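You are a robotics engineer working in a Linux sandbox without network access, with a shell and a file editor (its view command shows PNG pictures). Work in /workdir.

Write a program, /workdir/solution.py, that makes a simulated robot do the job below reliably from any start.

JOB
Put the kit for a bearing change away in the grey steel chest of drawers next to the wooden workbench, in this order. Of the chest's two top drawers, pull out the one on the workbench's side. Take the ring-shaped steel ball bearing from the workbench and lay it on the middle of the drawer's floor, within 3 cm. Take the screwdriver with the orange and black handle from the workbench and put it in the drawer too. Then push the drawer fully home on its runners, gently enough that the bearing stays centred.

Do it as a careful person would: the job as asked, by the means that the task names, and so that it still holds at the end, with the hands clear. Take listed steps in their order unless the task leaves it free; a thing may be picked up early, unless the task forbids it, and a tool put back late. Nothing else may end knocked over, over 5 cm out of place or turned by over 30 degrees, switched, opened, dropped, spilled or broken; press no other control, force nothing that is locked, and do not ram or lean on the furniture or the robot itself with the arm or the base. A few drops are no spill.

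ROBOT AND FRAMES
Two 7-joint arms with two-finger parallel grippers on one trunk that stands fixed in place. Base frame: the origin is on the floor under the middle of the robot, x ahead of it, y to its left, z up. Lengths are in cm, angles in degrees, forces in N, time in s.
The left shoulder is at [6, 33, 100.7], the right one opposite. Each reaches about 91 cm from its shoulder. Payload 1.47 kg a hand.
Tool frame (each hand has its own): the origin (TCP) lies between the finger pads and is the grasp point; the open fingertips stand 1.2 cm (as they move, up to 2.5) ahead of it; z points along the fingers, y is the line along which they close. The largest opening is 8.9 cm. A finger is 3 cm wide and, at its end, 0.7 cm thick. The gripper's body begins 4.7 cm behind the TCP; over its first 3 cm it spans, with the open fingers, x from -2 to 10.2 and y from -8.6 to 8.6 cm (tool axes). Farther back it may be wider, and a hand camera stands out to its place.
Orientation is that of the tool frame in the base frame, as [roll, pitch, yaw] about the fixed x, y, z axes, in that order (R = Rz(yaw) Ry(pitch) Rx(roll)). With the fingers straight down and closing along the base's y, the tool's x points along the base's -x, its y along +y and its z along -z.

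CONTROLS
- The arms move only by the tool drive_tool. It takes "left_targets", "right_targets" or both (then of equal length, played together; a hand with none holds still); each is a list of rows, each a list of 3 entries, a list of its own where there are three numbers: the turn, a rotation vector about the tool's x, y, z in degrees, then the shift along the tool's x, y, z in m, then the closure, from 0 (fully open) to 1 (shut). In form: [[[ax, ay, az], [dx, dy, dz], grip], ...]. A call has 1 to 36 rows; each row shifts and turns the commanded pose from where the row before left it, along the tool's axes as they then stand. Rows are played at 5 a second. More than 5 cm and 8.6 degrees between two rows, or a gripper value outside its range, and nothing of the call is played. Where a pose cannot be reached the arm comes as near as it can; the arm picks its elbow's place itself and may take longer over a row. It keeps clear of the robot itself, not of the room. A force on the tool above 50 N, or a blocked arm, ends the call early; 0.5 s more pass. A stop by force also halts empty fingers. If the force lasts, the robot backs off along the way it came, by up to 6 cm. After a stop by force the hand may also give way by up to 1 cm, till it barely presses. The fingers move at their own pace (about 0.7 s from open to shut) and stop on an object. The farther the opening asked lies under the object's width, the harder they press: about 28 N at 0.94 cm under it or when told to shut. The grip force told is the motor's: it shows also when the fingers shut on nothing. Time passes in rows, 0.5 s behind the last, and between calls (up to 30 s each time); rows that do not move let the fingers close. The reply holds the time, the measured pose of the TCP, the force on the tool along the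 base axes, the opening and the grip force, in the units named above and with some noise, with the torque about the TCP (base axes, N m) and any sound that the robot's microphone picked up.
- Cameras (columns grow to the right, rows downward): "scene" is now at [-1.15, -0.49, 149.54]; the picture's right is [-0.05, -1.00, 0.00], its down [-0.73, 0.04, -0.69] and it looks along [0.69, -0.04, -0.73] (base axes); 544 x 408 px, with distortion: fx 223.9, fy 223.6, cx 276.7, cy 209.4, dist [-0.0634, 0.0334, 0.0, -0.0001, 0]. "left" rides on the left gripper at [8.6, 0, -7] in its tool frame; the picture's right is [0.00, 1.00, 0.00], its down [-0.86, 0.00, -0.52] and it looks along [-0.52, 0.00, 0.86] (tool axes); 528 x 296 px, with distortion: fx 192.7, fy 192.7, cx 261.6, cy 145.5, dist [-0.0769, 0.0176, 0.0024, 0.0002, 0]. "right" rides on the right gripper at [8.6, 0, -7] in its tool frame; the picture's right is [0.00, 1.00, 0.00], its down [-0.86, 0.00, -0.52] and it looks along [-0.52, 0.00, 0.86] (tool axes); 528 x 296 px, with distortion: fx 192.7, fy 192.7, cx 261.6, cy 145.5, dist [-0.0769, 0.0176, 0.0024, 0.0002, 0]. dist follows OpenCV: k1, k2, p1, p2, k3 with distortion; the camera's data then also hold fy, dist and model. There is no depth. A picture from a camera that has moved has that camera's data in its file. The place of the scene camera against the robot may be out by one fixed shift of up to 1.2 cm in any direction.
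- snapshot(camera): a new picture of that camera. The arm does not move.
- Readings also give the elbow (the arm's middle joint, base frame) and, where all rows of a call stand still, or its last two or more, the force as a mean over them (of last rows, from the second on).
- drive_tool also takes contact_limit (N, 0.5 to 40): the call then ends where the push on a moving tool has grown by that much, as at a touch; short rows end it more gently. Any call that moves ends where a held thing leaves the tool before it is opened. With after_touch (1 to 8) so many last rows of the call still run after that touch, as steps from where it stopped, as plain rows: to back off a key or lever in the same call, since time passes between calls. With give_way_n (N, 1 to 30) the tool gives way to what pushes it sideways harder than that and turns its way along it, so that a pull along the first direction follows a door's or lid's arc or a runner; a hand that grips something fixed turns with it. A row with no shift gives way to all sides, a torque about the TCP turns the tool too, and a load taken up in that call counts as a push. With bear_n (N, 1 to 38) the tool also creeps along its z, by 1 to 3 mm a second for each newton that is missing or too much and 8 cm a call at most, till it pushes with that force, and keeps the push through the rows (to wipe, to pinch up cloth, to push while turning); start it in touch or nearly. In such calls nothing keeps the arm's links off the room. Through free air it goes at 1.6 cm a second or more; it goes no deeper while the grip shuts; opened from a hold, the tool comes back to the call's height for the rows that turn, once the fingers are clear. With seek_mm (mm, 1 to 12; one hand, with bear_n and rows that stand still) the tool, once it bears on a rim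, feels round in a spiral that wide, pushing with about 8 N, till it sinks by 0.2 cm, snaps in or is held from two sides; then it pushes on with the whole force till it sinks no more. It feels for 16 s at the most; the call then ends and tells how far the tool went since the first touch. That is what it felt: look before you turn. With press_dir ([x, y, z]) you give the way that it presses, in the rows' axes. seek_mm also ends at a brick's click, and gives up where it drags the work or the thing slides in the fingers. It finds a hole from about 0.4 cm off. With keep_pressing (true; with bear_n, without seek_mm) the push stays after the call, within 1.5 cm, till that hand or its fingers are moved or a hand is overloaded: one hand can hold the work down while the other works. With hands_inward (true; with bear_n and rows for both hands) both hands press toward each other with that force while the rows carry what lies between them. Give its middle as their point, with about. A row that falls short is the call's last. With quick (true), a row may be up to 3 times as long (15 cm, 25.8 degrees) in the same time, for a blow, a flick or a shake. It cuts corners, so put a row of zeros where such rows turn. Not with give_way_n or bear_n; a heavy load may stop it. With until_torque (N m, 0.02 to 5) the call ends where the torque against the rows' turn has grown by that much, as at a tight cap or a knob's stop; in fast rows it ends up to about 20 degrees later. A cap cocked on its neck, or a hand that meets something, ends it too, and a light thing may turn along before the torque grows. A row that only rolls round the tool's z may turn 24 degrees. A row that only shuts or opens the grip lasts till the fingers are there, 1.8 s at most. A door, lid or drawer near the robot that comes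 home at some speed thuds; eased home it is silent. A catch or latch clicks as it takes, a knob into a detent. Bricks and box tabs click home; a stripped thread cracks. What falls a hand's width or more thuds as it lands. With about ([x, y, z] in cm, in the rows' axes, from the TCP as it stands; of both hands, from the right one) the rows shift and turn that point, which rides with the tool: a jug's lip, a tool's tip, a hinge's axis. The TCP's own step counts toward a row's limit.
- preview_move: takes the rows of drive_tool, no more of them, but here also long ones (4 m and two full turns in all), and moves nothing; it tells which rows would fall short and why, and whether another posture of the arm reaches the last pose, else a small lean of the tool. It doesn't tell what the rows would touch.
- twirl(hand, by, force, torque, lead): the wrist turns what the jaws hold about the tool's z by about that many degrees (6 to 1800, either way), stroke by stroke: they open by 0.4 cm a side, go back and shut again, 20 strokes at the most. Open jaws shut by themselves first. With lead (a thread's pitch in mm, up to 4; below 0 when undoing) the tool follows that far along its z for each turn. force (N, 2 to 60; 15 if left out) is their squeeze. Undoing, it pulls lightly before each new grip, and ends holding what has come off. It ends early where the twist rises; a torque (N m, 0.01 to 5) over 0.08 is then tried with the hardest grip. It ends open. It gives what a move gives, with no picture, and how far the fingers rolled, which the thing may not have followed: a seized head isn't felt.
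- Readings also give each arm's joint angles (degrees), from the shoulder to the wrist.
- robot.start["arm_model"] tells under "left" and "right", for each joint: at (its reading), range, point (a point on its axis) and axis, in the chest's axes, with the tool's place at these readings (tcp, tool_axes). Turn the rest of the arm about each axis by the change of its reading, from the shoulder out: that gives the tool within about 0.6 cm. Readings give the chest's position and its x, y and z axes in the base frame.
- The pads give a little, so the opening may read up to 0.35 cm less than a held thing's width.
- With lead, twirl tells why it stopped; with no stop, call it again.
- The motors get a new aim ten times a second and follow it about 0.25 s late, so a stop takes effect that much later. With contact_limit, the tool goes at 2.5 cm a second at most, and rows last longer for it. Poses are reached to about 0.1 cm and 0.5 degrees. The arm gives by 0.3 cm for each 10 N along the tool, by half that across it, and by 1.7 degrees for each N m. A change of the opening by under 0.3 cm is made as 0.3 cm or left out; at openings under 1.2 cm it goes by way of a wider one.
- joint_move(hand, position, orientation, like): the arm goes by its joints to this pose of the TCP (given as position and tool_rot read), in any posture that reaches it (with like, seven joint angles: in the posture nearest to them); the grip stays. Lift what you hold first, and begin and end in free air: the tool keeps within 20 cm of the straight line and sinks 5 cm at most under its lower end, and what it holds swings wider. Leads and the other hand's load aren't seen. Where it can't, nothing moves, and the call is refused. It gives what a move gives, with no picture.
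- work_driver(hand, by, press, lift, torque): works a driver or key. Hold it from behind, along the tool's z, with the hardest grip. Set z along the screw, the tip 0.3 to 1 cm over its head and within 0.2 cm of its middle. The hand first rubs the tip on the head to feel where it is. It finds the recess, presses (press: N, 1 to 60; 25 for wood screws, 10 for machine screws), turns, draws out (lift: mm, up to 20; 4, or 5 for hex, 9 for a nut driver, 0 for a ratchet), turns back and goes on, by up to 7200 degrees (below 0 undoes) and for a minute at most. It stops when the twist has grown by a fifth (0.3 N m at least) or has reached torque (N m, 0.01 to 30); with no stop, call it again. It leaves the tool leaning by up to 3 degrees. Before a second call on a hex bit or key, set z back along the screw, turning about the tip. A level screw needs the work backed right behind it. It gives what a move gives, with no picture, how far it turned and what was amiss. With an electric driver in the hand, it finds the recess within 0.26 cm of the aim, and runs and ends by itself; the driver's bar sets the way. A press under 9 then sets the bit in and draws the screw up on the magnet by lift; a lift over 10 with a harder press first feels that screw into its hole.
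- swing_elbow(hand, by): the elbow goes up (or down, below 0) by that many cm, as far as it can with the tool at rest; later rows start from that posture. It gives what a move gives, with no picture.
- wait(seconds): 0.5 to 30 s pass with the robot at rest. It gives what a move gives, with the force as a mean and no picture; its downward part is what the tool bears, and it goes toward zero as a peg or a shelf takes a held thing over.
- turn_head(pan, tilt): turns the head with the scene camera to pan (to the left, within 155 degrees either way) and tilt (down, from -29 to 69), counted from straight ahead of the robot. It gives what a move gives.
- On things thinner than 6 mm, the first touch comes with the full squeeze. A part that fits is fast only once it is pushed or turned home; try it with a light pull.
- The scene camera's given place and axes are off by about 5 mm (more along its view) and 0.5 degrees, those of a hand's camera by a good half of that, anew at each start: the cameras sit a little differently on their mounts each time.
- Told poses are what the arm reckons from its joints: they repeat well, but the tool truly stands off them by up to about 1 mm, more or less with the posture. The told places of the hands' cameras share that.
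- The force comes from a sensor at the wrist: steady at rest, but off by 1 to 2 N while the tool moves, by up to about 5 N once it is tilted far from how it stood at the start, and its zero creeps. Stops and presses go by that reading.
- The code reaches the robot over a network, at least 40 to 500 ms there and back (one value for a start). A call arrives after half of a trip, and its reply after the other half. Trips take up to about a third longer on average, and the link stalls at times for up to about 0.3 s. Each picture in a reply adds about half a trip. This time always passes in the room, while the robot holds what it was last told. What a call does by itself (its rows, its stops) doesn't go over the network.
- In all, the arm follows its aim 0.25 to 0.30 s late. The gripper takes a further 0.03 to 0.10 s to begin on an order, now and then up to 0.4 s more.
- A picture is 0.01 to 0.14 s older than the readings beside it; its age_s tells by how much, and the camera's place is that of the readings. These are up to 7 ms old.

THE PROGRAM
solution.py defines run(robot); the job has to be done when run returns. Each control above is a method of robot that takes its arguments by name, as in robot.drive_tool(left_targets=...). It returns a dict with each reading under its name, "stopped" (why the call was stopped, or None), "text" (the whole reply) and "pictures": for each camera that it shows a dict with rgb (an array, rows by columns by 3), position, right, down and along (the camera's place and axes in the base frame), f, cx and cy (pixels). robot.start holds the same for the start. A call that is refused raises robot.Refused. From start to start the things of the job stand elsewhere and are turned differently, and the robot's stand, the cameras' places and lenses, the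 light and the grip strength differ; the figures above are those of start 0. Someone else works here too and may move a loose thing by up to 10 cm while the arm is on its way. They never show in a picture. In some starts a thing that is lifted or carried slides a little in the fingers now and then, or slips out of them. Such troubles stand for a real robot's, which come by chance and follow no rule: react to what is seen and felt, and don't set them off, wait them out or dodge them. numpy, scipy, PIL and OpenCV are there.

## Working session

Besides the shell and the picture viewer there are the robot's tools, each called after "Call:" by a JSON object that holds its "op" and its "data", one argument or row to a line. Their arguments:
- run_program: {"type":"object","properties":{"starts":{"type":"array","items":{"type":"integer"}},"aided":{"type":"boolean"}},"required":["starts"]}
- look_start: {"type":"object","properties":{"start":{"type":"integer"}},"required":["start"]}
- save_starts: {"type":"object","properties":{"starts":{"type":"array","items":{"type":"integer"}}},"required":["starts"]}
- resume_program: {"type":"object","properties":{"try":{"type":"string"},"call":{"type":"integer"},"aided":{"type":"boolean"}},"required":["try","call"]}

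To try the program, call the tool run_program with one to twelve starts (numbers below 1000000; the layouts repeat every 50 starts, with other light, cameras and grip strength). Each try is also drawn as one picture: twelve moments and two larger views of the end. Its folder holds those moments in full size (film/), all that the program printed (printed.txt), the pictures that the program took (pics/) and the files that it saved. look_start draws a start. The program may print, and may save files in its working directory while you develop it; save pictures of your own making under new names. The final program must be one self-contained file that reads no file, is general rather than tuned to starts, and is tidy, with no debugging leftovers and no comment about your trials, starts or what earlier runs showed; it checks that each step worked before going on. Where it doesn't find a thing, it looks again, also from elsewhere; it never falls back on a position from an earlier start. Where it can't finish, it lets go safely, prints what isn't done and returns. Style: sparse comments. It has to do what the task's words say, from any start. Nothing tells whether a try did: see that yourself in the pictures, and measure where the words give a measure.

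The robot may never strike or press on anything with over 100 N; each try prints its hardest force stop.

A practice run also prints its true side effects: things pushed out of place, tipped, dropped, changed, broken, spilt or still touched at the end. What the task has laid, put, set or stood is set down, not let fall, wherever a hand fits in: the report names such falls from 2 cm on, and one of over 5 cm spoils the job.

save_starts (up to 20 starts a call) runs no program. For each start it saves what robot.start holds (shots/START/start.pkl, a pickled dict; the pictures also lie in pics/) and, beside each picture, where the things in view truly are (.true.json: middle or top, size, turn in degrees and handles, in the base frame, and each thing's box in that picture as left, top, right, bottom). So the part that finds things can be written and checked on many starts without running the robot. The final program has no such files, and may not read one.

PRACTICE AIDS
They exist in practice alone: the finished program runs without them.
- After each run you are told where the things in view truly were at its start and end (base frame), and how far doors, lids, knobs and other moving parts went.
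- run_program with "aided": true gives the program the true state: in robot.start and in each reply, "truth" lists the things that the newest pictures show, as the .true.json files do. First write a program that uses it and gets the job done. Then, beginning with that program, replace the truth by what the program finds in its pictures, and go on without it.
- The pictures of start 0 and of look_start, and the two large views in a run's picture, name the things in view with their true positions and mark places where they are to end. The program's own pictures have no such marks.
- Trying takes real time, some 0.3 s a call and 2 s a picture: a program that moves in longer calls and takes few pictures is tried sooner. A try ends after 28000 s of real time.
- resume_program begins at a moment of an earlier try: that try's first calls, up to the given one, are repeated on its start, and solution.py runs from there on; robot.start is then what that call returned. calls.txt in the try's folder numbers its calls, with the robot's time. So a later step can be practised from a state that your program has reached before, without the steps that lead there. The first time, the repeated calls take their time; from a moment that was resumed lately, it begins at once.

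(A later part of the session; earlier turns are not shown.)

View /workdir/pics/zmiss.png

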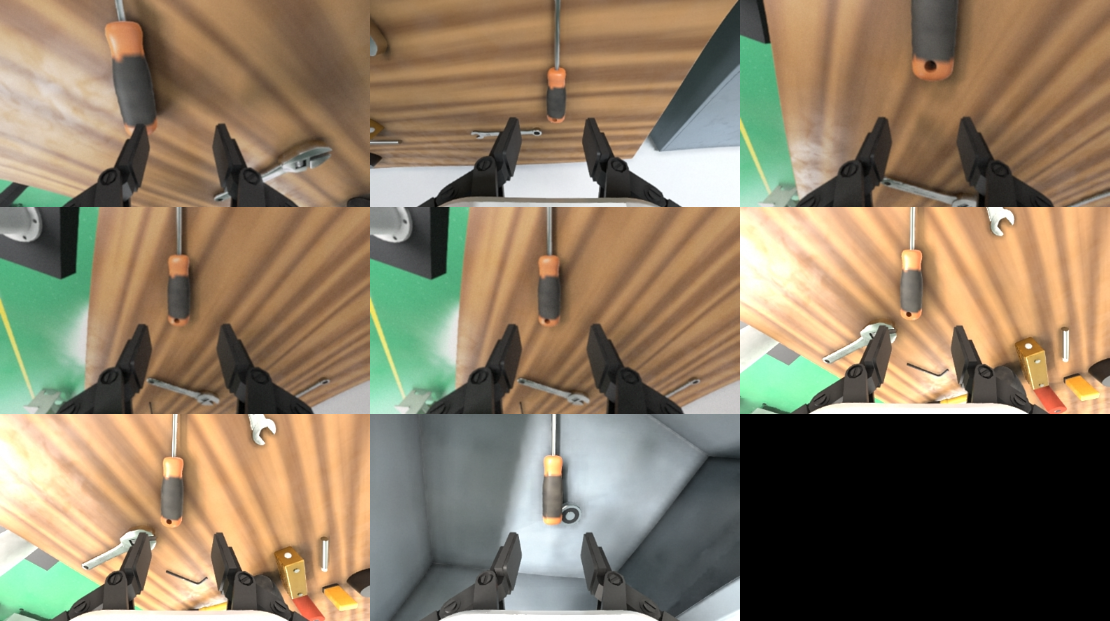

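```bash
cd /workdir && wc -l src/*.py && cat src/a_head.py src/b_arm.py
```

```text
  107 src/a_head.py
  118 src/b_arm.py
  264 src/c_vision.py
  171 src/d_site.py
  203 src/e_plan.py
  683 src/f_job.py
   36 src/g_debug.py
 1582 total
"""Put a ball bearing and a screwdriver away in the top drawer next to the workbench.

Lengths are in cm, angles in degrees, forces in N; positions are in the robot's base frame.
"""
from collections import namedtuple
from copy import copy
from itertools import chain, product

import cv2
import numpy as np
from scipy import ndimage
from scipy.optimize import minimize
from scipy.spatial import cKDTree
from scipy.spatial.transform import Rotation

# The robot
HANDS = ("left", "right")
MAX_OPENING, FINGER_WIDTH, FINGER_THICKNESS = 8.87, 3.0, 0.7
PLATE_FRONT, PLATE_TOP = 16.0, 74.0
PARKED = np.array([39.0, -67.0, -27.0, 104.0, -33.0, 130.0, -137.0])

# The chest. Depths count from the face of the shut drawers.
CHEST_TOP, CHEST_DEPTH, CHEST_EDGE, COLUMN_PITCH = 88.0, 50.0, 1.1, 40.6
LABEL_HEIGHTS, LABEL_LENGTH, LABEL_WIDTH = (83.8, 65.1, 46.4), 13.2, 2.5
FRONT_HALF_WIDTH, FRONT_BOTTOM, FRONT_TOP, FRONT_THICKNESS = 19.0, 67.5, 86.5, 1.9
BAR_HEIGHT, BAR_STANDOFF, BAR_DIAMETER = 75.0, 3.4, 1.0
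FLOOR_HEIGHT, FLOOR_HALF_WIDTH, FLOOR_LENGTH, WALL_TOP = 69.4, 17.4, 42.6, 85.3
FLOOR_MIDDLE = FRONT_THICKNESS + FLOOR_LENGTH / 2
TRAVEL = 33.7

# The workbench and the kit
BENCH_TOP = 90.0
BEARING_DIAMETER, BEARING_HEIGHT = 4.2, 1.2
HANDLE_DIAMETER = 3.1
TOOLS_HEIGHT = 3.4

UP = np.array([0.0, 0.0, 1.0])


class Trouble(Exception):
    """A step that cannot be done."""


def other(hand):
    return HANDS[1 - HANDS.index(hand)]


def best(candidates):
    return max(candidates, key=lambda candidate: candidate.score, default=None)


# ---------------------------------------------------------------- geometry

def unit(v):
    v = np.asarray(v, float)
    return v / np.linalg.norm(v, axis=-1, keepdims=True)


def heading(angle):
    a = np.radians(angle)
    return np.stack([np.cos(a), np.sin(a), np.zeros_like(a)], -1)


def azimuth(v):
    return np.degrees(np.arctan2(v[..., 1], v[..., 0]))


def wrap(angle):
    return (angle + 180) % 360 - 180


def turn(axis, angle):
    """Rotation matrices about the axis x, y or z."""
    a = np.radians(np.asarray(angle, float))
    i, j = {"x": (1, 2), "y": (2, 0), "z": (0, 1)}[axis]
    r = np.zeros(a.shape + (3, 3))
    r[..., 3 - i - j, 3 - i - j] = 1
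    r[..., i, i] = r[..., j, j] = np.cos(a)
    r[..., j, i], r[..., i, j] = np.sin(a), -np.sin(a)
    return r


def apply(r, v):
    return (r @ np.asarray(v, float)[..., None])[..., 0]


def transposed(r):
    return np.swapaxes(r, -1, -2)


def downward(facing, lean=0.0, roll=0.0):
    """Fingers down with the camera on the side `facing`; the wrist leans to that side and rolls across it."""
    return turn("z", facing) @ turn("x", roll) @ turn("y", lean) @ turn("x", 180)


def tip_length(opening):
    """How far the fingertips stand ahead of the TCP; they swing forward as they close."""
    return 1.2 + 5.5 * (np.sqrt(1 - ((opening / 2 - 0.9) / 5.5) ** 2) - 0.764)


def fingers_at(point, level, r, opening):
    """The tool's pose with its axis through the point and the fingers' lowest corner at this level."""
    corner = FINGER_WIDTH / 2 * abs(r[2, 0]) + (opening / 2 + FINGER_THICKNESS) * abs(r[2, 1])
    reach = (point[2] - level - corner) / -r[2, 2]
    return point + (reach - tip_length(opening)) * r[:, 2], r


# ---------------------------------------------------------------- arm model

# Spheres round the links of the right arm: (link, place in its frame, radius)
LINK_SPHERES = [
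    (0, (0, 0, 0), 5.8), (0, (0, 0, -10), 5.5), (0, (0, 0, -20), 6.3),
    (1, (0, 9, 0), 5.5), (1, (0, 9, 8), 5.2), (1, (0, 8, 14), 5.2), (1, (0, 1, 17), 5.2),
    (2, (0, 0, 23), 5.0),
    (3, (0, 0, 0), 5.2), (3, (0, -7, 0), 5.2), (3, (-3.5, -7.5, 7), 5.0), (3, (-7, -7, 13), 5.0),
    (3, (-7.7, 0, 15), 4.6),
    (4, (0, 0, -12.5), 4.6), (4, (0, -3.5, -6.5), 4.2), (4, (0, -5, 0), 4.3),
    (5, (0, 1, 0), 4.5), (5, (-7.6, 0, -1.5), 4.6), (5, (-7.6, 0, 3.5), 4.6), (5, (-7.6, 0, 8), 4.6)]
BASE_SPHERES, FOREARM_SPHERE, LINK_MARGIN = 3, 13, 1.0


def hand_spheres(opening):
    """Spheres (x, y, z, radius) round the gripper and its camera in the tool frame, without the fingers."""
    knuckle = 3.2 + 0.42 * opening
    return np.array([(0, 0, -13.5, 4.6), (0, 2, -9.5, 3.8), (0, -2, -9.5, 3.8), (0, knuckle, -5.8, 1.7),
                     (0, -knuckle, -5.8, 1.7), (8.6, 0, -7, 2.0), (6, 0, -10.5, 1.8)])


def finger_spheres(opening):
    y, z = opening / 2 + 0.4, tip_length(opening)
    return np.array([(x, side * y, z - back, 0.8) for x in (0.9, -0.9) for side in (1, -1) for back in (0.6, 3)])


class Arm:
    """Kinematics of one arm for batches of postures; the joints turn about z, y, z, y, z, y, z."""

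    def __init__(self, start, hand):
        model = start["arm_model"][hand]
        self.limits = np.array(model["range"], float)
        origin = np.array(start["chest position"], float)
        rot, shift, points, axes = np.eye(3), np.zeros(3), [], []
        for point, axis, angle in zip(np.array(model["point"]), unit(model["axis"]), model["at"]):
            points.append(rot @ point + shift)
            axes.append(rot @ axis)
            back = Rotation.from_rotvec(-angle * axis, degrees=True).as_matrix()
            rot, shift = rot @ back, shift + rot @ (point - back @ point)
        self.sign = np.sign(np.sum(axes, axis=1))
        self.shoulder = points[0] + origin
        self.upper, self.fore = points[3] - points[0], points[4] - points[3]
        to_tcp = rot @ model["tcp"] + shift - points[4]
        self.offset, self.tool = to_tcp * [1, 0, 0], to_tcp * [0, 0, 1]
        self.mount = np.round(rot @ np.array(model["tool_axes"]).T)
        mirror = [1, -1, 1] if hand == "left" else [1, 1, 1]
        self.sphere_link = np.array([s[0] for s in LINK_SPHERES])
        self.sphere_place = np.array([s[1] for s in LINK_SPHERES], float) * mirror
        self.sphere_radius = np.array([s[2] for s in LINK_SPHERES])

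    def forward(self, q):
        """The TCP, the tool's rotation, and the origin and rotation of each link."""
        angles = np.asarray(q, float) * self.sign
        rot, place = np.eye(3), np.broadcast_to(self.shoulder, angles.shape[:-1] + (3,))
        steps = {3: self.upper, 4: self.fore, 6: self.offset}
        places, rots = [], []
        for k, axis in enumerate("zyzyzyz"):
            if k in steps:
                place = place + rot @ steps[k]
            rot = rot @ turn(axis, angles[..., k])
            places.append(place)
            rots.append(rot)
        return place + rot @ self.tool, rot @ self.mount, np.stack(places, -2), np.stack(rots, -3)

    def postures(self, p, r, step=5):
        """Elbow-up postures that reach the poses, in closed form for each angle of the last joint.

        Returns the postures and, for each, the index of its pose.
        """
        last = np.arange(-165, 166, step, dtype=float)
        index, a7 = np.repeat(np.arange(len(p)), len(last)), np.tile(last, len(p))
        r6 = r[index] @ self.mount.T @ turn("z", -a7)
        v = apply(transposed(r6), self.shoulder - p[index]) + self.tool + self.offset
        lu, lf = np.linalg.norm(self.upper), np.linalg.norm(self.fore)
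        bend = (np.sum(v * v, -1) - lu ** 2 - lf ** 2) / (2 * lu * lf)
        straight = np.arctan2(self.upper[0], self.upper[2]) - np.arctan2(self.fore[0], self.fore[2])
        a4 = np.degrees(straight + np.arccos(np.clip(bend, -1, 1)))
        u = -self.fore - apply(turn("y", -a4), self.upper)
        ratio = u[:, 2] / np.hypot(v[:, 0], v[:, 2])
        found = []
        for branch in (1, -1):
            a6 = wrap(np.degrees(np.arctan2(-v[:, 0], v[:, 2]) + branch * np.arccos(np.clip(ratio, -1, 1))))
            a5 = wrap(azimuth(u) - azimuth(apply(turn("y", a6), v)))
            r3 = r6 @ turn("y", -a6) @ turn("z", -a5) @ turn("y", -a4)
            for side in (1, -1):
                a2 = side * np.degrees(np.arccos(np.clip(r3[:, 2, 2], -1, 1)))
                a1 = azimuth(side * r3[:, :, 2])
                a3 = azimuth(side * r3[:, 2, :] * [-1, 1, 1])
                q = np.stack([a1, a2, a3, a4, a5, a6, a7], -1) * self.sign
                ok = (np.abs(bend) < 1) & (np.abs(ratio) < 1) & (self.slack(q) > 0)
                ok &= (np.abs(a3) < 90) & (np.abs(a5) < 135) & (a6 > 0) & (np.abs(a2) < 85)
                found.append((q[ok], index[ok]))
        return np.concatenate([f[0] for f in found]), np.concatenate([f[1] for f in found])

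    def slack(self, q):
        """Degrees left to the nearest joint stop or to the stretched elbow."""
        stops = np.minimum(q - self.limits[:, 0], self.limits[:, 1] - q).min(-1)
        return np.minimum(stops, q[..., 3] - 24)

    def follow(self, q, p, r):
        """The postures that the least joint motion gives for nearby poses, and by how much they miss."""
        for _ in range(3):
            tcp, rot, places, rots = self.forward(q)
            axes = np.stack([rots[:, k, :, 1 if k % 2 else 2] * self.sign[k] for k in range(7)], 1)
            jacobian = np.concatenate([np.cross(axes, tcp[:, None] - places), 20 * axes], -1)
            error = np.concatenate([p - tcp, 10 * np.cross(transposed(rot), transposed(r)).sum(1)], -1)
            gram = transposed(jacobian) @ jacobian + 0.1 * np.eye(6)
            q = q + np.clip(np.degrees(jacobian @ np.linalg.solve(gram, error[..., None]))[..., 0], -15, 15)
        return q, np.linalg.norm(error, axis=-1)

    def spheres(self, q, extra):
        """Centres and radii of the spheres round the arm, then of `extra` ones given in the tool frame."""
        tcp, rot, places, rots = self.forward(q)
        links = places[..., self.sphere_link, :] + apply(rots[..., self.sphere_link, :, :], self.sphere_place)
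        hand = tcp[..., None, :] + extra[:, :3] @ transposed(rot)
        return np.concatenate([links, hand], -2), np.r_[self.sphere_radius + LINK_MARGIN, extra[:, 3]]
```

```bash
cd /workdir && cat src/c_vision.py
```

```text
# ---------------------------------------------------------------- vision

class Picture:
    """A camera picture that can be sampled at points of the room."""

    def __init__(self, data, opening=None):
        self.eye = np.array(data["position"], float)
        self.axes = np.array([data["right"], data["down"], data["along"]], float)
        self.focal = np.array([data["f"], data.get("fy", data["f"])])
        self.centre = np.array([data["cx"], data["cy"]])
        self.distortion = data.get("dist", np.zeros(5))
        rgb = cv2.GaussianBlur(np.asarray(data["rgb"], np.float32), (0, 0), 0.5)
        red, green, blue = np.moveaxis(np.log(rgb + 12), -1, 0)
        self.light = np.log(rgb.mean(-1) + 12)
        self.warmth = red - blue
        self.redness = red - green
        if opening is not None:
            self.hide_fingers(opening)

    def hide_fingers(self, opening):
        rows, columns = np.indices(self.light.shape)
        across, down = (columns - self.centre[0]) / self.focal[0], (rows - self.centre[1]) / self.focal[1]
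        hidden = (down > 0.62) | ((down > 0.08) & (np.abs(across) > (opening / 2 - 0.4) / 13)
                                  & (np.abs(across) < opening / 26 + 1.8 * down))
        for layer in (self.light, self.warmth, self.redness):
            layer[hidden] = np.nan

    def pixels(self, points):
        c = (points - self.eye) @ self.axes.T
        x, y = (c[..., k] / np.maximum(c[..., 2], 1e-3) for k in (0, 1))
        k1, k2, p1, p2, k3 = self.distortion
        r2 = np.minimum(x * x + y * y, 4)
        gain = 1 + r2 * (k1 + r2 * (k2 + r2 * k3))
        u = x * gain + 2 * p1 * x * y + p2 * (r2 + 2 * x * x)
        v = y * gain + p1 * (r2 + 2 * y * y) + 2 * p2 * x * y
        return np.where((c[..., 2:] > 1) & (r2[..., None] < 4), np.stack([u, v], -1) * self.focal + self.centre, -9)

    def sample(self, layer, points):
        """The layer where the points appear; NaN where they are out of sight."""
        uv = self.pixels(points)
        return ndimage.map_coordinates(layer, [uv[..., 1], uv[..., 0]], order=1, cval=np.nan)

    def wood(self, points):
        return (self.sample(self.warmth, points) > 0.38) & (self.sample(self.redness, points) > 0.08)


def level_grid(low, high, z, step):
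    x, y = np.meshgrid(np.arange(low[0], high[0], step), np.arange(low[1], high[1], step), indexing="ij")
    return np.stack([x, y, np.full_like(x, z)], -1)


def climb(score, start, steps):
    """The nearest maximum of score."""
    start = np.asarray(start, float)
    simplex = np.vstack([start, start + np.diag(steps)])
    top = minimize(lambda v: -score(v), start, method="Nelder-Mead",
                   options={"initial_simplex": simplex, "xatol": 0.01, "fatol": 1e-5})
    return top.x, -top.fun


def label_contrast(picture, pose, inset):
    """How much brighter each drawer label is than its surround, for a chest front at (x, y, yaw)."""
    along = np.linspace(-0.45, 0.45, 14) * LABEL_LENGTH
    sides = [(a, s * LABEL_WIDTH / 2, 0, s) for a in along for s in (1, -1)]
    ends = [(s * LABEL_LENGTH / 2, h, s, 0) for h in np.linspace(-0.8, 0.8, 5) for s in (1, -1)]
    rim = np.array(sides + ends)
    middles = np.array([(side * COLUMN_PITCH / 2, z) for z in LABEL_HEIGHTS for side in (1, -1)])
    face = np.array([heading(pose[2] + 90), UP])
    inner, outer = (picture.sample(picture.light, [pose[0], pose[1], 0]
                                   + (middles[:, None] + rim[:, :2] + s * inset * rim[:, 2:]) @ face) for s in (-1, 1))
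    return np.clip(np.nan_to_num(inner - outer), -0.3, 0.8).mean(1)


def fit_chest(picture, pose, insets):
    weights = np.repeat([1.0, 0.6, 0.2], 2)
    for inset in insets:
        pose, _ = climb(lambda v: weights @ label_contrast(picture, v, inset), pose, [inset, inset, 1.5 * inset])
    return pose, label_contrast(picture, pose, 0.6)


def find_chest(picture):
    """Poses (x, y, yaw) of the middle of the chest's front that fit the white labels, the likeliest first."""
    grid = level_grid((15, -100), (125, 100), 0, 0.5)
    stripes = np.zeros(grid.shape[:2], np.float32)
    for z, weight in zip(LABEL_HEIGHTS, (1.0, 0.6, 0.4)):
        above, high, low, below = (picture.sample(picture.light, grid + (z + dz) * UP) for dz in (2.3, 0.6, -0.6, -2.3))
        stripes += weight * np.clip(np.nan_to_num((high + low) / 2 - np.maximum(above, below)), 0, 0.4)
    line = np.arange(-36, 36.1, 0.5)
    on_label = np.abs(np.abs(line) - COLUMN_PITCH / 2) < LABEL_LENGTH / 2
    pattern = np.where(on_label, 1 / on_label.sum(), -1 / (~on_label).sum())
    guesses = []
    for yaw in np.arange(-80, 81, 2.0):
        kernel = np.zeros((147, 147), np.float32)
        cells = np.round(73 + 2 * line[:, None] * heading(yaw + 90)[:2]).astype(int)
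        np.add.at(kernel, tuple(cells.T), pattern)
        match = cv2.filter2D(stripes, -1, kernel, borderType=cv2.BORDER_CONSTANT)
        peak = np.unravel_index(match.argmax(), match.shape)
        guesses.append((match[peak], (*grid[peak][:2], yaw)))
    guess = fit_chest(picture, max(guesses)[1], (0.9, 0.6))[0]
    column = np.array([*COLUMN_PITCH * heading(guess[2] + 90)[:2], 0])
    fits = [fit_chest(picture, guess + k * column, (0.6,)) for k in (0, 1, -1)]
    return [pose for pose, contrast in sorted(fits, key=lambda fit: -fit[1].sum())
            if contrast[:2].max() > 0.15 and contrast.sum() > 0.6]


def refine_chest(picture, pose, column):
    """The chest's pose from a near view, given a rough one, truest for this column; None if the labels don't fit."""
    shifts = [pose + [*(a * heading(pose[2]) + b * heading(pose[2] + 90))[:2], 0]
              for a in np.arange(-4.5, 4.6, 0.5) for b in np.arange(-3, 3.1, 1.0)]
    start = max(shifts, key=lambda v: label_contrast(picture, v, 0.7)[:4].sum())
    pose, contrast = fit_chest(picture, start, (0.6, 0.25))
    if contrast[:2].max() < 0.15 or contrast[2:4].max() < 0.1:
        return None
    shifts = [pose + [*b * heading(pose[2] + 90)[:2], 0] for b in np.arange(-2, 2.01, 0.05)]
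    return max(shifts, key=lambda v: label_contrast(picture, v, 0.4)[column:4:2].sum())


# `place` lies on the surface, under the ring or the handle. An upright ring stands on its edge, facing `yaw`.
Sighting = namedtuple("Sighting", "place yaw score upright", defaults=[False])


def peaks(values, window, count):
    values = np.nan_to_num(values, nan=-9)
    found = np.argwhere((values == ndimage.maximum_filter(values, window)) & (values > 0))
    return [tuple(i) for i in found[np.argsort(-values[tuple(found.T)])[:count]]]


SPOKES = heading(np.arange(0, 360, 30.0))


def bearing_face(places, yaw, radius):
    """A circle on the bearing's top face or, with a yaw, on the face of one that stands on its edge."""
    if yaw is None:
        return places[..., None, :] + BEARING_HEIGHT * UP + radius * SPOKES
    middles = places + BEARING_DIAMETER / 2 * UP + BEARING_HEIGHT / 2 * heading(yaw)
    return middles[..., None, :] + radius * SPOKES[:, :2] @ np.array([heading(yaw + 90), UP])


def bearing_contrast(picture, places, yaw):
    """How much lighter the hub and the rim are than the seal between them, along each spoke."""
    hub, seal, rim = (picture.sample(picture.light, bearing_face(places, yaw, r)) for r in (0.45, 1.18, 1.83))
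    return np.nan_to_num(hub - seal), np.nan_to_num(rim - seal)


def bearing_match(picture, places, yaw=None):
    """One face shows a light hub in the dark seal, the other is dark all over; both have a light rim."""
    hub, rim = bearing_contrast(picture, places, yaw)
    with_hub = np.sort(np.minimum(hub, 2 * rim + 0.1), -1)[..., 1:5].mean(-1)
    plain = np.sort(rim, -1)[..., :4].mean(-1) - np.abs(hub).mean(-1)
    if yaw is None:  # from close above, the polished hub mirrors the dark gripper
        with_hub = with_hub + 0.12 * (np.linalg.norm(places - picture.eye, axis=-1) < 25)
    return np.maximum(with_hub, plain + 0.03)


def flat_bearings(picture, grid, inside):
    def centring(v):
        hub, rim = bearing_contrast(picture, np.array([*v, height]), None)
        return np.clip(hub, 0, 1).mean() + np.minimum(rim, 1).mean() - hub.std()

    height = grid[0, 0, 2]
    match = np.zeros(inside.shape)
    match[inside] = bearing_match(picture, grid[inside])
    places = [np.array([*climb(centring, grid[peak][:2], [0.15, 0.15])[0], height]) for peak in peaks(match, 9, 6)]
    return [Sighting(place, 0.0, float(bearing_match(picture, place))) for place in places]


def upright_bearings(picture, grid, inside):
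    height, step = grid[0, 0, 2], grid[1, 0, 0] - grid[0, 0, 0]
    light = np.nan_to_num(picture.sample(picture.light, grid + BEARING_DIAMETER / 2 * UP))
    dark = ndimage.gaussian_filter(ndimage.grey_closing(light, size=int(4 / step)) - light, 0.6 / step)
    around = level_grid((-1.2, -1.2), (1.3, 1.3), 0, 0.2).reshape(-1, 3)
    found = []
    for peak in peaks(dark * inside, int(3 / step), 3):
        places, yaws = grid[peak] + around, azimuth(picture.eye - grid[peak]) + np.arange(-70, 71, 10)
        match = np.array([bearing_match(picture, places, yaw) for yaw in yaws])
        j, k = np.unravel_index(match.argmax(), match.shape)
        pose, score = climb(lambda v: bearing_match(picture, np.array([*v[:2], height]), v[2]),
                            [*places[k][:2], yaws[j]], [0.1, 0.1, 5])
        found.append(Sighting(np.array([*pose[:2], height]), pose[2], score, True))
    return found


def is_bearing(picture, sighting):
    face = np.array([bearing_face(sighting.place, sighting.yaw if sighting.upright else None, r) for r in (0.4, 1.1, 1.6)])
    around = sighting.place + 3.6 * SPOKES
    on_wood = picture.wood(around).mean() > 0.5
    if sighting.score < 0.2 or (sighting.upright and not on_wood and sighting.place[2] != FLOOR_HEIGHT):
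        return False
    limit = np.nanmedian(picture.sample(picture.warmth, around)) - 0.25 if on_wood else 0.35
    return np.nan_to_num(picture.sample(picture.warmth, face), nan=1).mean() < limit


def find_bearing(picture, grid, inside):
    flat, upright = (best(s for s in find(picture, grid, inside) if is_bearing(picture, s))
                     for find in (flat_bearings, upright_bearings))
    # Seen at a slant the two look alike, so it takes a clear lead for the bearing to count as upright.
    if flat and upright and np.linalg.norm(flat.place - upright.place) < 3 and upright.score > flat.score + 0.28:
        return upright
    return flat or upright


def driver_template():
    """Points (along, across, toward the eye) on and beside a screwdriver, and the part that each belongs to."""
    points = []
    for s in np.arange(-4.2, 5.9, 0.4):
        radius = np.interp(s, [-4.4, -3.2, 1.0, 3.2, 5.8], [1.3, 1.6, 1.6, 1.25, 1.25])
        part = "grip" if -3.0 < s < 3.2 else "orange"
        points += [(s, k * radius, radius * np.sqrt(1 - k * k), part) for k in np.linspace(-0.85, 0.85, 7)]
        points += [(s, side * (radius + gap), 0, "ground") for side in (1, -1) for gap in (0.3, 0.8)]
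    for s in np.arange(7.4, 14.1, 0.4):
        points += [(s, t, 0, "shaft") for t in (-0.12, 0.12)] + [(s, t, 0, "ground") for t in (-1, -0.6, 0.6, 1)]
    parts = np.array([[p[3] == name for name in ("ground", "orange", "grip", "shaft")] for p in points], float)
    return np.array([p[:3] for p in points]), parts


DRIVER_POINTS, DRIVER_PARTS = driver_template()


def driver_match(picture, poses, height):
    """The share of the picture's variation that a screwdriver at (x, y, yaw) explains; below 0 for wrong colours."""
    along = heading(poses[..., 2])
    middle = np.concatenate([poses[..., :2], np.full(poses.shape[:-1] + (1,), height + HANDLE_DIAMETER / 2)], -1)
    across = unit(np.cross(along, picture.eye - middle))
    points = middle[..., None, :] + DRIVER_POINTS @ np.stack([along, across, np.cross(across, along)], -2)
    red, light = np.maximum(picture.sample(picture.redness, points), -0.1), picture.sample(picture.light, points)
    seen = np.isfinite(red)
    counts = seen @ DRIVER_PARTS + 1e-6
    explained, total, means = 0, 1e-6, []
    for values in (np.nan_to_num(red), 0.25 * np.nan_to_num(light)):
        mean = values.sum(-1, keepdims=True) / counts.sum(-1, keepdims=True)
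        means.append(values @ DRIVER_PARTS / counts)
        explained += np.sum(counts * (means[-1] - mean) ** 2, -1)
        total += np.sum(seen * (values - mean) ** 2, -1)
    (ground, orange, grip, shaft), (_, orange_light, grip_light, _) = (np.moveaxis(m, -1, 0) for m in means)
    faults = [0.05 - (orange - ground), 0.15 - (orange - grip), 0.12 - (orange - shaft),
              0.03 - (orange_light - grip_light), 0.4 - (counts / DRIVER_PARTS.sum(0))[..., :3].min(-1)]
    return explained / total * (0.7 + 0.3 * seen.mean(-1)) - 8 * np.maximum(faults, 0).sum(0)


def find_screwdriver(picture, grid, inside):
    height, step = grid[0, 0, 2], grid[1, 0, 0] - grid[0, 0, 0]
    red = np.maximum(np.nan_to_num(picture.sample(picture.redness, grid + 2.3 * UP)), 0)
    red = ndimage.gaussian_filter(red, 0.4 / step)
    orange = red - ndimage.grey_opening(red, size=int(5 / step))
    yaws = np.arange(0, 360, 6.0)
    starts = []
    for peak in peaks(orange * inside, int(3 / step), 12):
        poses = np.vstack([np.column_stack([(grid[peak] - s * heading(yaws))[:, :2], yaws]) for s in (4.6, -4.0)])
        values = driver_match(picture, poses, height)
        for half in (values[:len(yaws)].argmax(), len(yaws) + values[len(yaws):].argmax()):
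            starts.append((values[half], tuple(poses[half])))
    fits = [climb(lambda v: driver_match(picture, v, height), start, [0.4, 0.4, 3])
            for _, start in sorted(starts, reverse=True)[:4]]
    return best(Sighting(np.array([*pose[:2], height]), wrap(pose[2]), score) for pose, score in fits if score > 0.58)


def label_travel(picture, site):
    """How far the drawer's label stands out from the chest, or None if it isn't seen."""
    travels = np.arange(-3, TRAVEL + 3, 0.1)
    front = site.pose()
    contrast = [label_contrast(picture, front - [*t * site.inward[:2], 0], 0.5)[site.column] for t in travels]
    return travels[np.argmax(contrast)] if max(contrast) > 0.15 else None
```

```bash
cd /workdir && cat src/d_site.py src/e_plan.py
```

```text
# ---------------------------------------------------------------- the room

def box_distance(points, boxes):
    """Distance from points to each box (low corner, high corner); below 0 inside."""
    beyond = np.maximum(boxes[:, 0] - points[..., None, :], points[..., None, :] - boxes[:, 1])
    return np.linalg.norm(np.maximum(beyond, 0), axis=-1) + np.minimum(beyond.max(-1), 0)


STAND = np.array([[(-14, -46, 0), (PLATE_FRONT + 0.8, 46, PLATE_TOP + 0.8)], [(-13, -4.5, 0), (-4.5, 4.5, 150)],
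                  [(-12, -7, 142), (4, 7, 160)]], float)


class Site:
    """The chest and the workbench. Local axes: depth into the chest, across toward the bench, and height."""

    def __init__(self, front, side):
        self.side, self.column = side, 0 if side > 0 else 1
        self.pulled = 0.0
        self.bench_front = self.bench_edge = None
        self.set_pose(front)

    def set_pose(self, front):
        self.yaw = front[2]
        self.inward, self.benchward = heading(self.yaw), self.side * heading(self.yaw + 90)
        self.origin = np.array([front[0], front[1], 0]) + COLUMN_PITCH / 2 * self.benchward

    def pose(self):
        return np.array([*(self.origin - COLUMN_PITCH / 2 * self.benchward)[:2], self.yaw])

    @classmethod
    def beside_bench(cls, picture, front):
        """The site for this pose of the chest, if a wooden top adjoins it on one side."""
        depth, across = np.meshgrid(np.arange(-45, 45, 0.5), np.arange(0, 70, 0.5), indexing="ij")
        for side in (-1, 1):
            site = cls(front, side)
            wood = picture.wood(site.at(depth, across, BENCH_TOP))
            wood = ndimage.binary_opening(wood, iterations=2)
            if wood[:, 80:].mean() < 0.3:
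                continue
            site.bench_front = depth[np.argmax(wood[:, 80:].mean(1) > 0.4), 0]
            site.bench_edge = across[0, np.argmax(wood[depth[:, 0] > site.bench_front].mean(0) > 0.4)]
            if FRONT_HALF_WIDTH - 2 < site.bench_edge < 45:
                return site
        return None

    def at(self, depth, across, height):
        return self.origin + np.stack(np.broadcast_arrays(depth, across, height), -1) @ self.axes()

    def axes(self):
        return np.array([self.inward, self.benchward, UP])

    def local(self, points):
        return (points - self.origin) @ self.axes().T

    def floor_middle(self):
        return self.at(FLOOR_MIDDLE - self.pulled, 0, FLOOR_HEIGHT)

    def clear_of_walls(self, place, margin):
        """The nearest place on the drawer's floor that keeps this far from its walls."""
        limits = np.array([FLOOR_LENGTH / 2, FLOOR_HALF_WIDTH, margin]) - margin
        return self.floor_middle() + np.clip(self.axes() @ (place - self.floor_middle()), -limits, limits) @ self.axes()

    def room_to_pull(self):
        """How far the drawer can come out before its runners end or its front nears the robot's stand."""
        corner = self.at(0, np.array([-1, 1]) * FRONT_HALF_WIDTH, 0)[:, 0].min()
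        bar = self.at(-BAR_STANDOFF, 0, 0)[0]
        return min(TRAVEL - 2.5, (min(corner - 0.8, bar - 4.2) - PLATE_FRONT) / self.inward[0])

    def on_surface(self, points, height, margin=0.0):
        """Which points lie over the bench, the chest's top, the drawer's floor or the robot's stand."""
        depth, across, _ = np.moveaxis(self.local(points), -1, 0)
        if height == BENCH_TOP:
            return (depth > self.bench_front + margin) & (depth < CHEST_DEPTH - 2) & (across > self.bench_edge + margin)
        if height == CHEST_TOP:
            return (depth > CHEST_EDGE + margin) & (depth < 30) & (np.abs(across - 7) < 13 - margin)
        if height == FLOOR_HEIGHT:
            return ((np.abs(depth + self.pulled - FLOOR_MIDDLE) < FLOOR_LENGTH / 2 - margin)
                    & (np.abs(across) < FLOOR_HALF_WIDTH - margin))
        return (points[..., 0] < PLATE_FRONT - margin) & (points[..., 0] > 0) & (np.abs(points[..., 1]) < 24)

    def boxes(self):
        half, far, front = COLUMN_PITCH / 2, -1.5 * COLUMN_PITCH, -self.pulled
        return np.array([
            [(self.bench_front, self.bench_edge, 0), (CHEST_DEPTH, 200, BENCH_TOP)],
            [(CHEST_EDGE, far, WALL_TOP), (CHEST_DEPTH, half, CHEST_TOP)],
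            [(10, far, CHEST_TOP), (CHEST_DEPTH, 0, CHEST_TOP + 9)],  # what stands on the chest
            [(-BAR_STANDOFF, far, 0), (CHEST_DEPTH, -half, FRONT_TOP)],
            [(front, -half, 0), (CHEST_DEPTH, half, FLOOR_HEIGHT)],
            [(front, -FRONT_HALF_WIDTH, FRONT_BOTTOM), (front + FRONT_THICKNESS, FRONT_HALF_WIDTH, FRONT_TOP)],
            [(front, FLOOR_HALF_WIDTH, 0), (CHEST_DEPTH, FRONT_HALF_WIDTH, WALL_TOP)],
            [(front, -FRONT_HALF_WIDTH, 0), (CHEST_DEPTH, -FLOOR_HALF_WIDTH, WALL_TOP)],
            [(CHEST_DEPTH, -200, 0), (200, 200, 300)]], float)  # the wall

    def distance(self, points):
        return np.minimum(box_distance(self.local(points), self.boxes()).min(-1), box_distance(points, STAND).min(-1))


class Clutter:
    """Other things that lie on a surface, as points under them."""

    def __init__(self, points, top):
        self.tree = cKDTree(np.vstack([np.reshape(points, (-1, 3))[:, :2], [1e3, 1e3]]))
        self.top = top

    def distance(self, points):
        flat = self.tree.query(points[..., :2], distance_upper_bound=15)[0]
        return np.hypot(np.minimum(flat, 15), np.maximum(points[..., 2] - self.top, 0))


def bench_clutter(picture, site, own=None):
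    """What isn't wood on the bench, apart from the points `own`."""
    depth, across = np.meshgrid(np.arange(site.bench_front + 2.5, CHEST_DEPTH - 4, 0.4),
                                np.arange(site.bench_edge + 2.5, site.bench_edge + 75, 0.4), indexing="ij")
    points = site.at(depth, across, BENCH_TOP + 0.7)
    warmth, redness = picture.sample(picture.warmth, points), picture.sample(picture.redness, points)
    wood = picture.wood(points)
    if not wood.any():
        return Clutter([], BENCH_TOP)
    foreign = (warmth < 0.5 * np.median(warmth[wood])) | (np.abs(redness - np.median(redness[wood])) > 0.15)
    points = points[ndimage.binary_opening(foreign, np.ones((2, 2)))]
    if own is not None:
        points = points[Clutter(own, 1e3).distance(points) > 3.4]
    return Clutter(points, BENCH_TOP + TOOLS_HEIGHT)


# ---------------------------------------------------------------- the kit and how it is held

# What stays the same between taking a thing and putting it down; `shift` is toward the fingers' lower corner.
Style = namedtuple("Style", "lean flip shift cost")


class Kit:
    """A thing to put away; `body` holds points along it from its grip point, each with a radius."""

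    def __init__(self, name, find, width, grip_height, grip_shift, body, styles, rolls):
        self.name, self.find, self.width = name, find, width
        self.grip_height, self.grip_shift = grip_height, grip_shift
        self.body, self.styles, self.rolls = np.array(body, float), styles, rolls
        self.is_round = len(body) == 1
        self.opening = width + 2.6

    def outline(self, place, yaw):
        return place + (self.grip_shift + self.body[:, :1]) * heading(yaw)

    def grasp(self, place, yaw, style, roll):
        """The tool's pose with the fingers down on the surface."""
        r = downward(yaw + style.flip, style.lean, roll)
        point = place + self.grip_shift * heading(yaw) + self.grip_height * UP - style.shift * r[:, 0]
        return fingers_at(point, place[2], r, self.width)

    def held_spheres(self, style):
        p, r = self.grasp(np.zeros(3), 0.0, style, 0.0)
        return np.column_stack([(self.outline(self.grip_height * UP, 0.0) - p) @ r, self.body[:, 1]])

    def is_held(self, opening):
        return self.width - 0.9 < opening < self.width + 0.5


# Leaning back, the camera would look straight down on the polished faces. The last grips fit in beside a wall.
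BEARING_STYLES = [Style(lean, 0, 0.75 * np.clip(lean / 14, -1, 1), float(lean < 0))
                  for lean in (0, 10, -10, 17, -17, 24, -24, 30, -30, 36, -38, -46)]
BEARING_STYLES += [Style(lean, 0, 0.1, 2.0) for lean in (20, 27)]
SCREWDRIVER_STYLES = [Style(lean, flip, 0.0, 0.0) for lean in (0, 13, -13, 26, -26, -38) for flip in (0, 180)]

BEARING = Kit("ball bearing", find_bearing, BEARING_DIAMETER, grip_height=0.8, grip_shift=0.0,
              body=[(0, 2.1)], styles=BEARING_STYLES, rolls=(0,))
SCREWDRIVER = Kit("screwdriver", find_screwdriver, 3.2, grip_height=HANDLE_DIAMETER / 2, grip_shift=0.5,
                  body=[(-3.6, 1.7), (0, 1.7), (3.8, 1.5), (7.5, 0.5), (11, 0.5), (14.8, 0.5)],
                  styles=SCREWDRIVER_STYLES, rolls=(0, 9, -9, 18, -18))


# ---------------------------------------------------------------- planning

Plan = namedtuple("Plan", "score hand planner route first last tag")  # first, last: the postures at the route's ends
ENTRY_HEIGHT = 103.0
CARRY_HEIGHT = 99.5


def stack(routes):
    return (np.array([[pose[0] for pose in route] for route in routes]),
            np.array([[pose[1] for pose in route] for route in routes]))


class Planner:
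    """Rates routes of one hand, which are lists of poses joined by straight moves."""

    def __init__(self, hand, arms, site, opening, low=None, clutter=None):
        self.hand, self.arm, self.site, self.clutter = hand, arms[hand], site, clutter
        body = hand_spheres(opening)
        self.extra = body if low is None else np.vstack([body, low])
        self.first_low = len(LINK_SPHERES) + len(body)
        self.other = arms[other(hand)].spheres(PARKED, hand_spheres(MAX_OPENING))

    def clearance(self, q):
        """Room left to the furniture and the robot, and to loose things."""
        centres, radii = self.arm.spheres(q, self.extra)
        links = len(LINK_SPHERES)
        loose = np.full(len(q), 9.0)
        if self.clutter is not None:
            loose = (self.clutter.distance(centres[:, links:]) - radii[links:]).min(-1)
        # Fingers and held things may touch the surface under them.
        centres[:, self.first_low:, 2] += radii[self.first_low:] + 2.5
        gaps = [self.site.distance(centres[:, BASE_SPHERES:]) - radii[BASE_SPHERES:]]
        outer, outer_radii = centres[:, FOREARM_SPHERE:], radii[FOREARM_SPHERE:]
        for near, near_radii in (self.other, (centres[:, :FOREARM_SPHERE - 6], radii[:FOREARM_SPHERE - 6])):
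            squares = (np.sum(outer ** 2, -1)[..., None] + np.sum(near ** 2, -1)[..., None, :]
                       - 2 * outer @ transposed(near))
            gaps.append((np.sqrt(np.maximum(squares, 0)) - near_radii).min(-1) - outer_radii + LINK_MARGIN)
        return np.min([gap.min(-1) for gap in gaps], 0), loose

    def rate(self, q):
        """How comfortable postures are: 0 at best, minus infinity if they are unsafe."""
        room, loose = self.clearance(q)
        slack = self.arm.slack(q)
        rating = (-0.5 * np.maximum(3 - room, 0) ** 2 - 4 * np.maximum(1.2 - loose, 0)
                  - 0.008 * np.maximum(22 - slack, 0) ** 2)
        return np.where((room > 0.3) & (slack > 3), rating, -np.inf)

    def trace(self, q, p, r):
        """Follows routes from the postures q; gives the postures at their ends and the worst rating on the way."""
        q, worst = np.array(q, float), np.zeros(len(q))
        for k in range(1, p.shape[1]):
            swing = Rotation.from_matrix(transposed(r[:, k - 1]) @ r[:, k]).as_rotvec()
            shift = p[:, k] - p[:, k - 1]
            steps = 1 + int(max(np.linalg.norm(shift, axis=-1).max() / 4, np.linalg.norm(swing, axis=-1).max() / 0.2))
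            for t in np.arange(1, steps + 1) / steps:
                live = np.isfinite(worst)
                if not live.any():
                    return q, worst
                aim = r[live, k - 1] @ Rotation.from_rotvec(t * swing[live]).as_matrix()
                q[live], miss = self.arm.follow(q[live], p[live, k - 1] + t * shift[live], aim)
                worst[live] = np.minimum(worst[live], np.where(miss < 0.3, self.rate(q[live]), -np.inf))
        return q, worst

    def from_here(self, q, routes, costs):
        """Plans for routes that begin at the posture q, the best first."""
        last, worst = self.trace(np.tile(q, (len(routes), 1)), *stack(routes))
        scores = worst - costs
        return [Plan(scores[k], self.hand, self, routes[k], q, last[k], k)
                for k in np.argsort(-scores) if scores[k] > -np.inf]

    def allows(self, q, route):
        return bool(self.from_here(q, [route], np.zeros(1)))

    def from_anywhere(self, routes, costs, near, key=-1, tries=150):
        """Plans with a free first posture, the best first; the posture is chosen at the pose `key` of the routes."""
        p, r = stack(routes)
        key %= p.shape[1]
        q, index = self.arm.postures(p[:, key], r[:, key], step=8)
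        if not len(q):
            return []
        elbow = self.arm.forward(q)[2][:, 3, 2]
        prices = np.asarray(costs)[index] + 0.04 * np.maximum(115 - elbow, 0) + 0.004 * np.abs(q - near).max(-1)
        ratings = self.rate(q)
        chosen = np.argsort(prices - ratings)[:tries]
        chosen = chosen[np.isfinite(ratings[chosen])]
        if not len(chosen):
            return []
        q, index = q[chosen], index[chosen]
        first, before = self.trace(q, p[index, key::-1], r[index, key::-1])
        last, after = self.trace(q, p[index, key:], r[index, key:])
        scores = np.minimum(ratings[chosen], np.minimum(before, after)) - prices[chosen]
        return [Plan(scores[k], self.hand, self, routes[index[k]], first[k], last[k], index[k])
                for k in np.argsort(-scores) if scores[k] > -np.inf]

    def sweep(self, postures):
        """The least room on a move by the joints through these postures."""
        t = np.linspace(0, 1, 25)[:, None]
        return self.clearance(np.vstack([a + t * (b - a) for a, b in zip(postures, postures[1:])]))[0].min()


def approach(pose, shoulder, height, follow_lean=1.0):
    """The way down to a working pose: from a high entry by a place to look from and one to check from."""
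    p, r = pose
    back = -r[:, 2] / -r[2, 2]
    back[:2] *= follow_lean
    check, look = p + 3.5 * back, p + 10 * back
    entry = look + max(height - look[2], 0) * (back * [0.7, 0.7, 1])
    away = (entry - shoulder) * [1, 1, 0]
    stretch = unit(away) * np.clip(np.linalg.norm(away) - 62, 0, 4)
    if p[2] > FRONT_TOP:
        look = look - stretch
    return [(entry - stretch, r), (look, r), (check, r), (p, r)]


def crossing(start, end, site, long_way=False):
    """A level route that keeps in front of the chest; the tool turns the short or the long way round."""
    (p0, r0), (p1, r1) = start, end
    yaw = wrap(azimuth(r1[:, 0]) - azimuth(r0[:, 0]))
    yaw -= 360 * np.sign(yaw) * long_way
    tilt = Rotation.from_matrix((turn("z", yaw) @ r0).T @ r1).as_rotvec()
    route = [start]
    for t in (0.25, 0.5, 0.75):
        p = p0 + t * (p1 - p0)
        depth, across, _ = site.local(p)
        if across < site.bench_edge:
            p = p - max(depth - max(site.local(p1)[0], -4), 0) * site.inward
        route.append((p, turn("z", t * yaw) @ r0 @ Rotation.from_rotvec(t * tilt).as_matrix()))
    return route + [end]


def effort(route):
    return sum(0.01 * np.linalg.norm(b[0] - a[0]) + 0.15 * Rotation.from_matrix(a[1].T @ b[1]).magnitude()
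               for a, b in zip(route, route[1:]))


Target = namedtuple("Target", "place yaw cost")


def drawer_targets(kit, site, taken):
    """Places on the drawer's floor: the middle for the bearing, any that leaves it alone for the screwdriver."""
    if kit is BEARING:
        return [Target(site.floor_middle() - short * site.inward, site.yaw + yaw, 0.6 * short)
                for short in (0.0, 0.8) for yaw in range(0, 360, 15)]
    targets = []
    for depth in np.arange(9, 25, 4.0) - site.pulled:
        for across in (-10.5, -7.8, -4, 0, 4, 7.8, 10.5):
            for yaw in range(0, 360, 30):
                place = site.at(depth, across, FLOOR_HEIGHT)
                outline = kit.outline(place, site.yaw + yaw)
                apart = taken.distance(outline).min()
                if site.on_surface(outline, FLOOR_HEIGHT, 3.0).all() and apart > 7.0:
                    rolling = abs(np.sin(np.radians(yaw)))
                    targets.append(Target(place, site.yaw + yaw, 1.5 * rolling + 0.15 * max(11 - apart, 0)))
    return targets


def bench_targets(kit, site, clutter):
    """Free places near the bench's corner, where both hands can get at a thing."""
    targets = []
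    for depth in (9, 15, 21):
        for across in (8, 14, 20):
            for yaw in range(0, 360, 45):
                place = site.at(site.bench_front + depth, site.bench_edge + across, BENCH_TOP)
                outline = kit.outline(place, site.yaw + yaw)
                if site.on_surface(outline, BENCH_TOP, 5.0).all() and clutter.distance(outline).min() > 5:
                    targets.append(Target(place, site.yaw + yaw, 0.1 * across + 0.05 * depth))
    return targets


def raking_routes(sighting, goal, shoulder):
    """Strokes of the shut fingers toward the goal: on the bearing's top, or against an upright one from behind."""
    way, starts = unit(goal - sighting.place), [(0.0, BEARING_HEIGHT - 0.4, 0.0)]
    if sighting.upright:
        way = heading(sighting.yaw + 180 * (heading(sighting.yaw) @ way < 0))
        starts = [(3.4, 3.0, 0.0), (0.0, BEARING_DIAMETER - 0.4, 3.0)]
    routes, costs = [], []
    for (behind, height, cost), lean, yaw in product(starts, (0, 15, 28, 36, 44, -30, -46), range(0, 360, 15)):
        r = downward(azimuth(way) + yaw, lean)
        point = sighting.place - behind * way + height * UP - 0.6 * np.clip(lean / 14, -1, 1) * heading(azimuth(way) + yaw)
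        p, _ = fingers_at(point, point[2], r, 0.0)
        routes.append(approach((p, r), shoulder, ENTRY_HEIGHT) + approach((p + 6 * way, r), shoulder, ENTRY_HEIGHT)[::-1])
        costs.append(cost + 0.0015 * lean ** 2)
    return routes, costs


def handle_pose(site, pulled, tilt, lean, flip):
    """The grip on the handle's bar: slanting down toward the front, one finger behind the bar."""
    t, s = np.radians([tilt, lean])
    z = np.cos(s) * (np.sin(t) * site.inward - np.cos(t) * UP) - np.sin(s) * site.benchward
    y = flip * (np.cos(t) * site.inward + np.sin(t) * UP)
    bar = site.at(-pulled - BAR_STANDOFF, 0.05 * lean, BAR_HEIGHT)
    return bar - 0.8 * z, np.column_stack([np.cross(y, z), y, z])


def handle_approach(site, pose):
    p, r = pose
    pulled = -site.local(p)[0] - BAR_STANDOFF
    near = p - 4.5 * r[:, 2]
    above = near + 13 * UP + min(max(pulled - 22, -2), 0) * site.inward
    entry = above + (ENTRY_HEIGHT - above[2]) * UP + np.clip(pulled - 15, -3, 8) * site.inward
    return [(entry, r), (above, r), (near, r), (p, r)]
```

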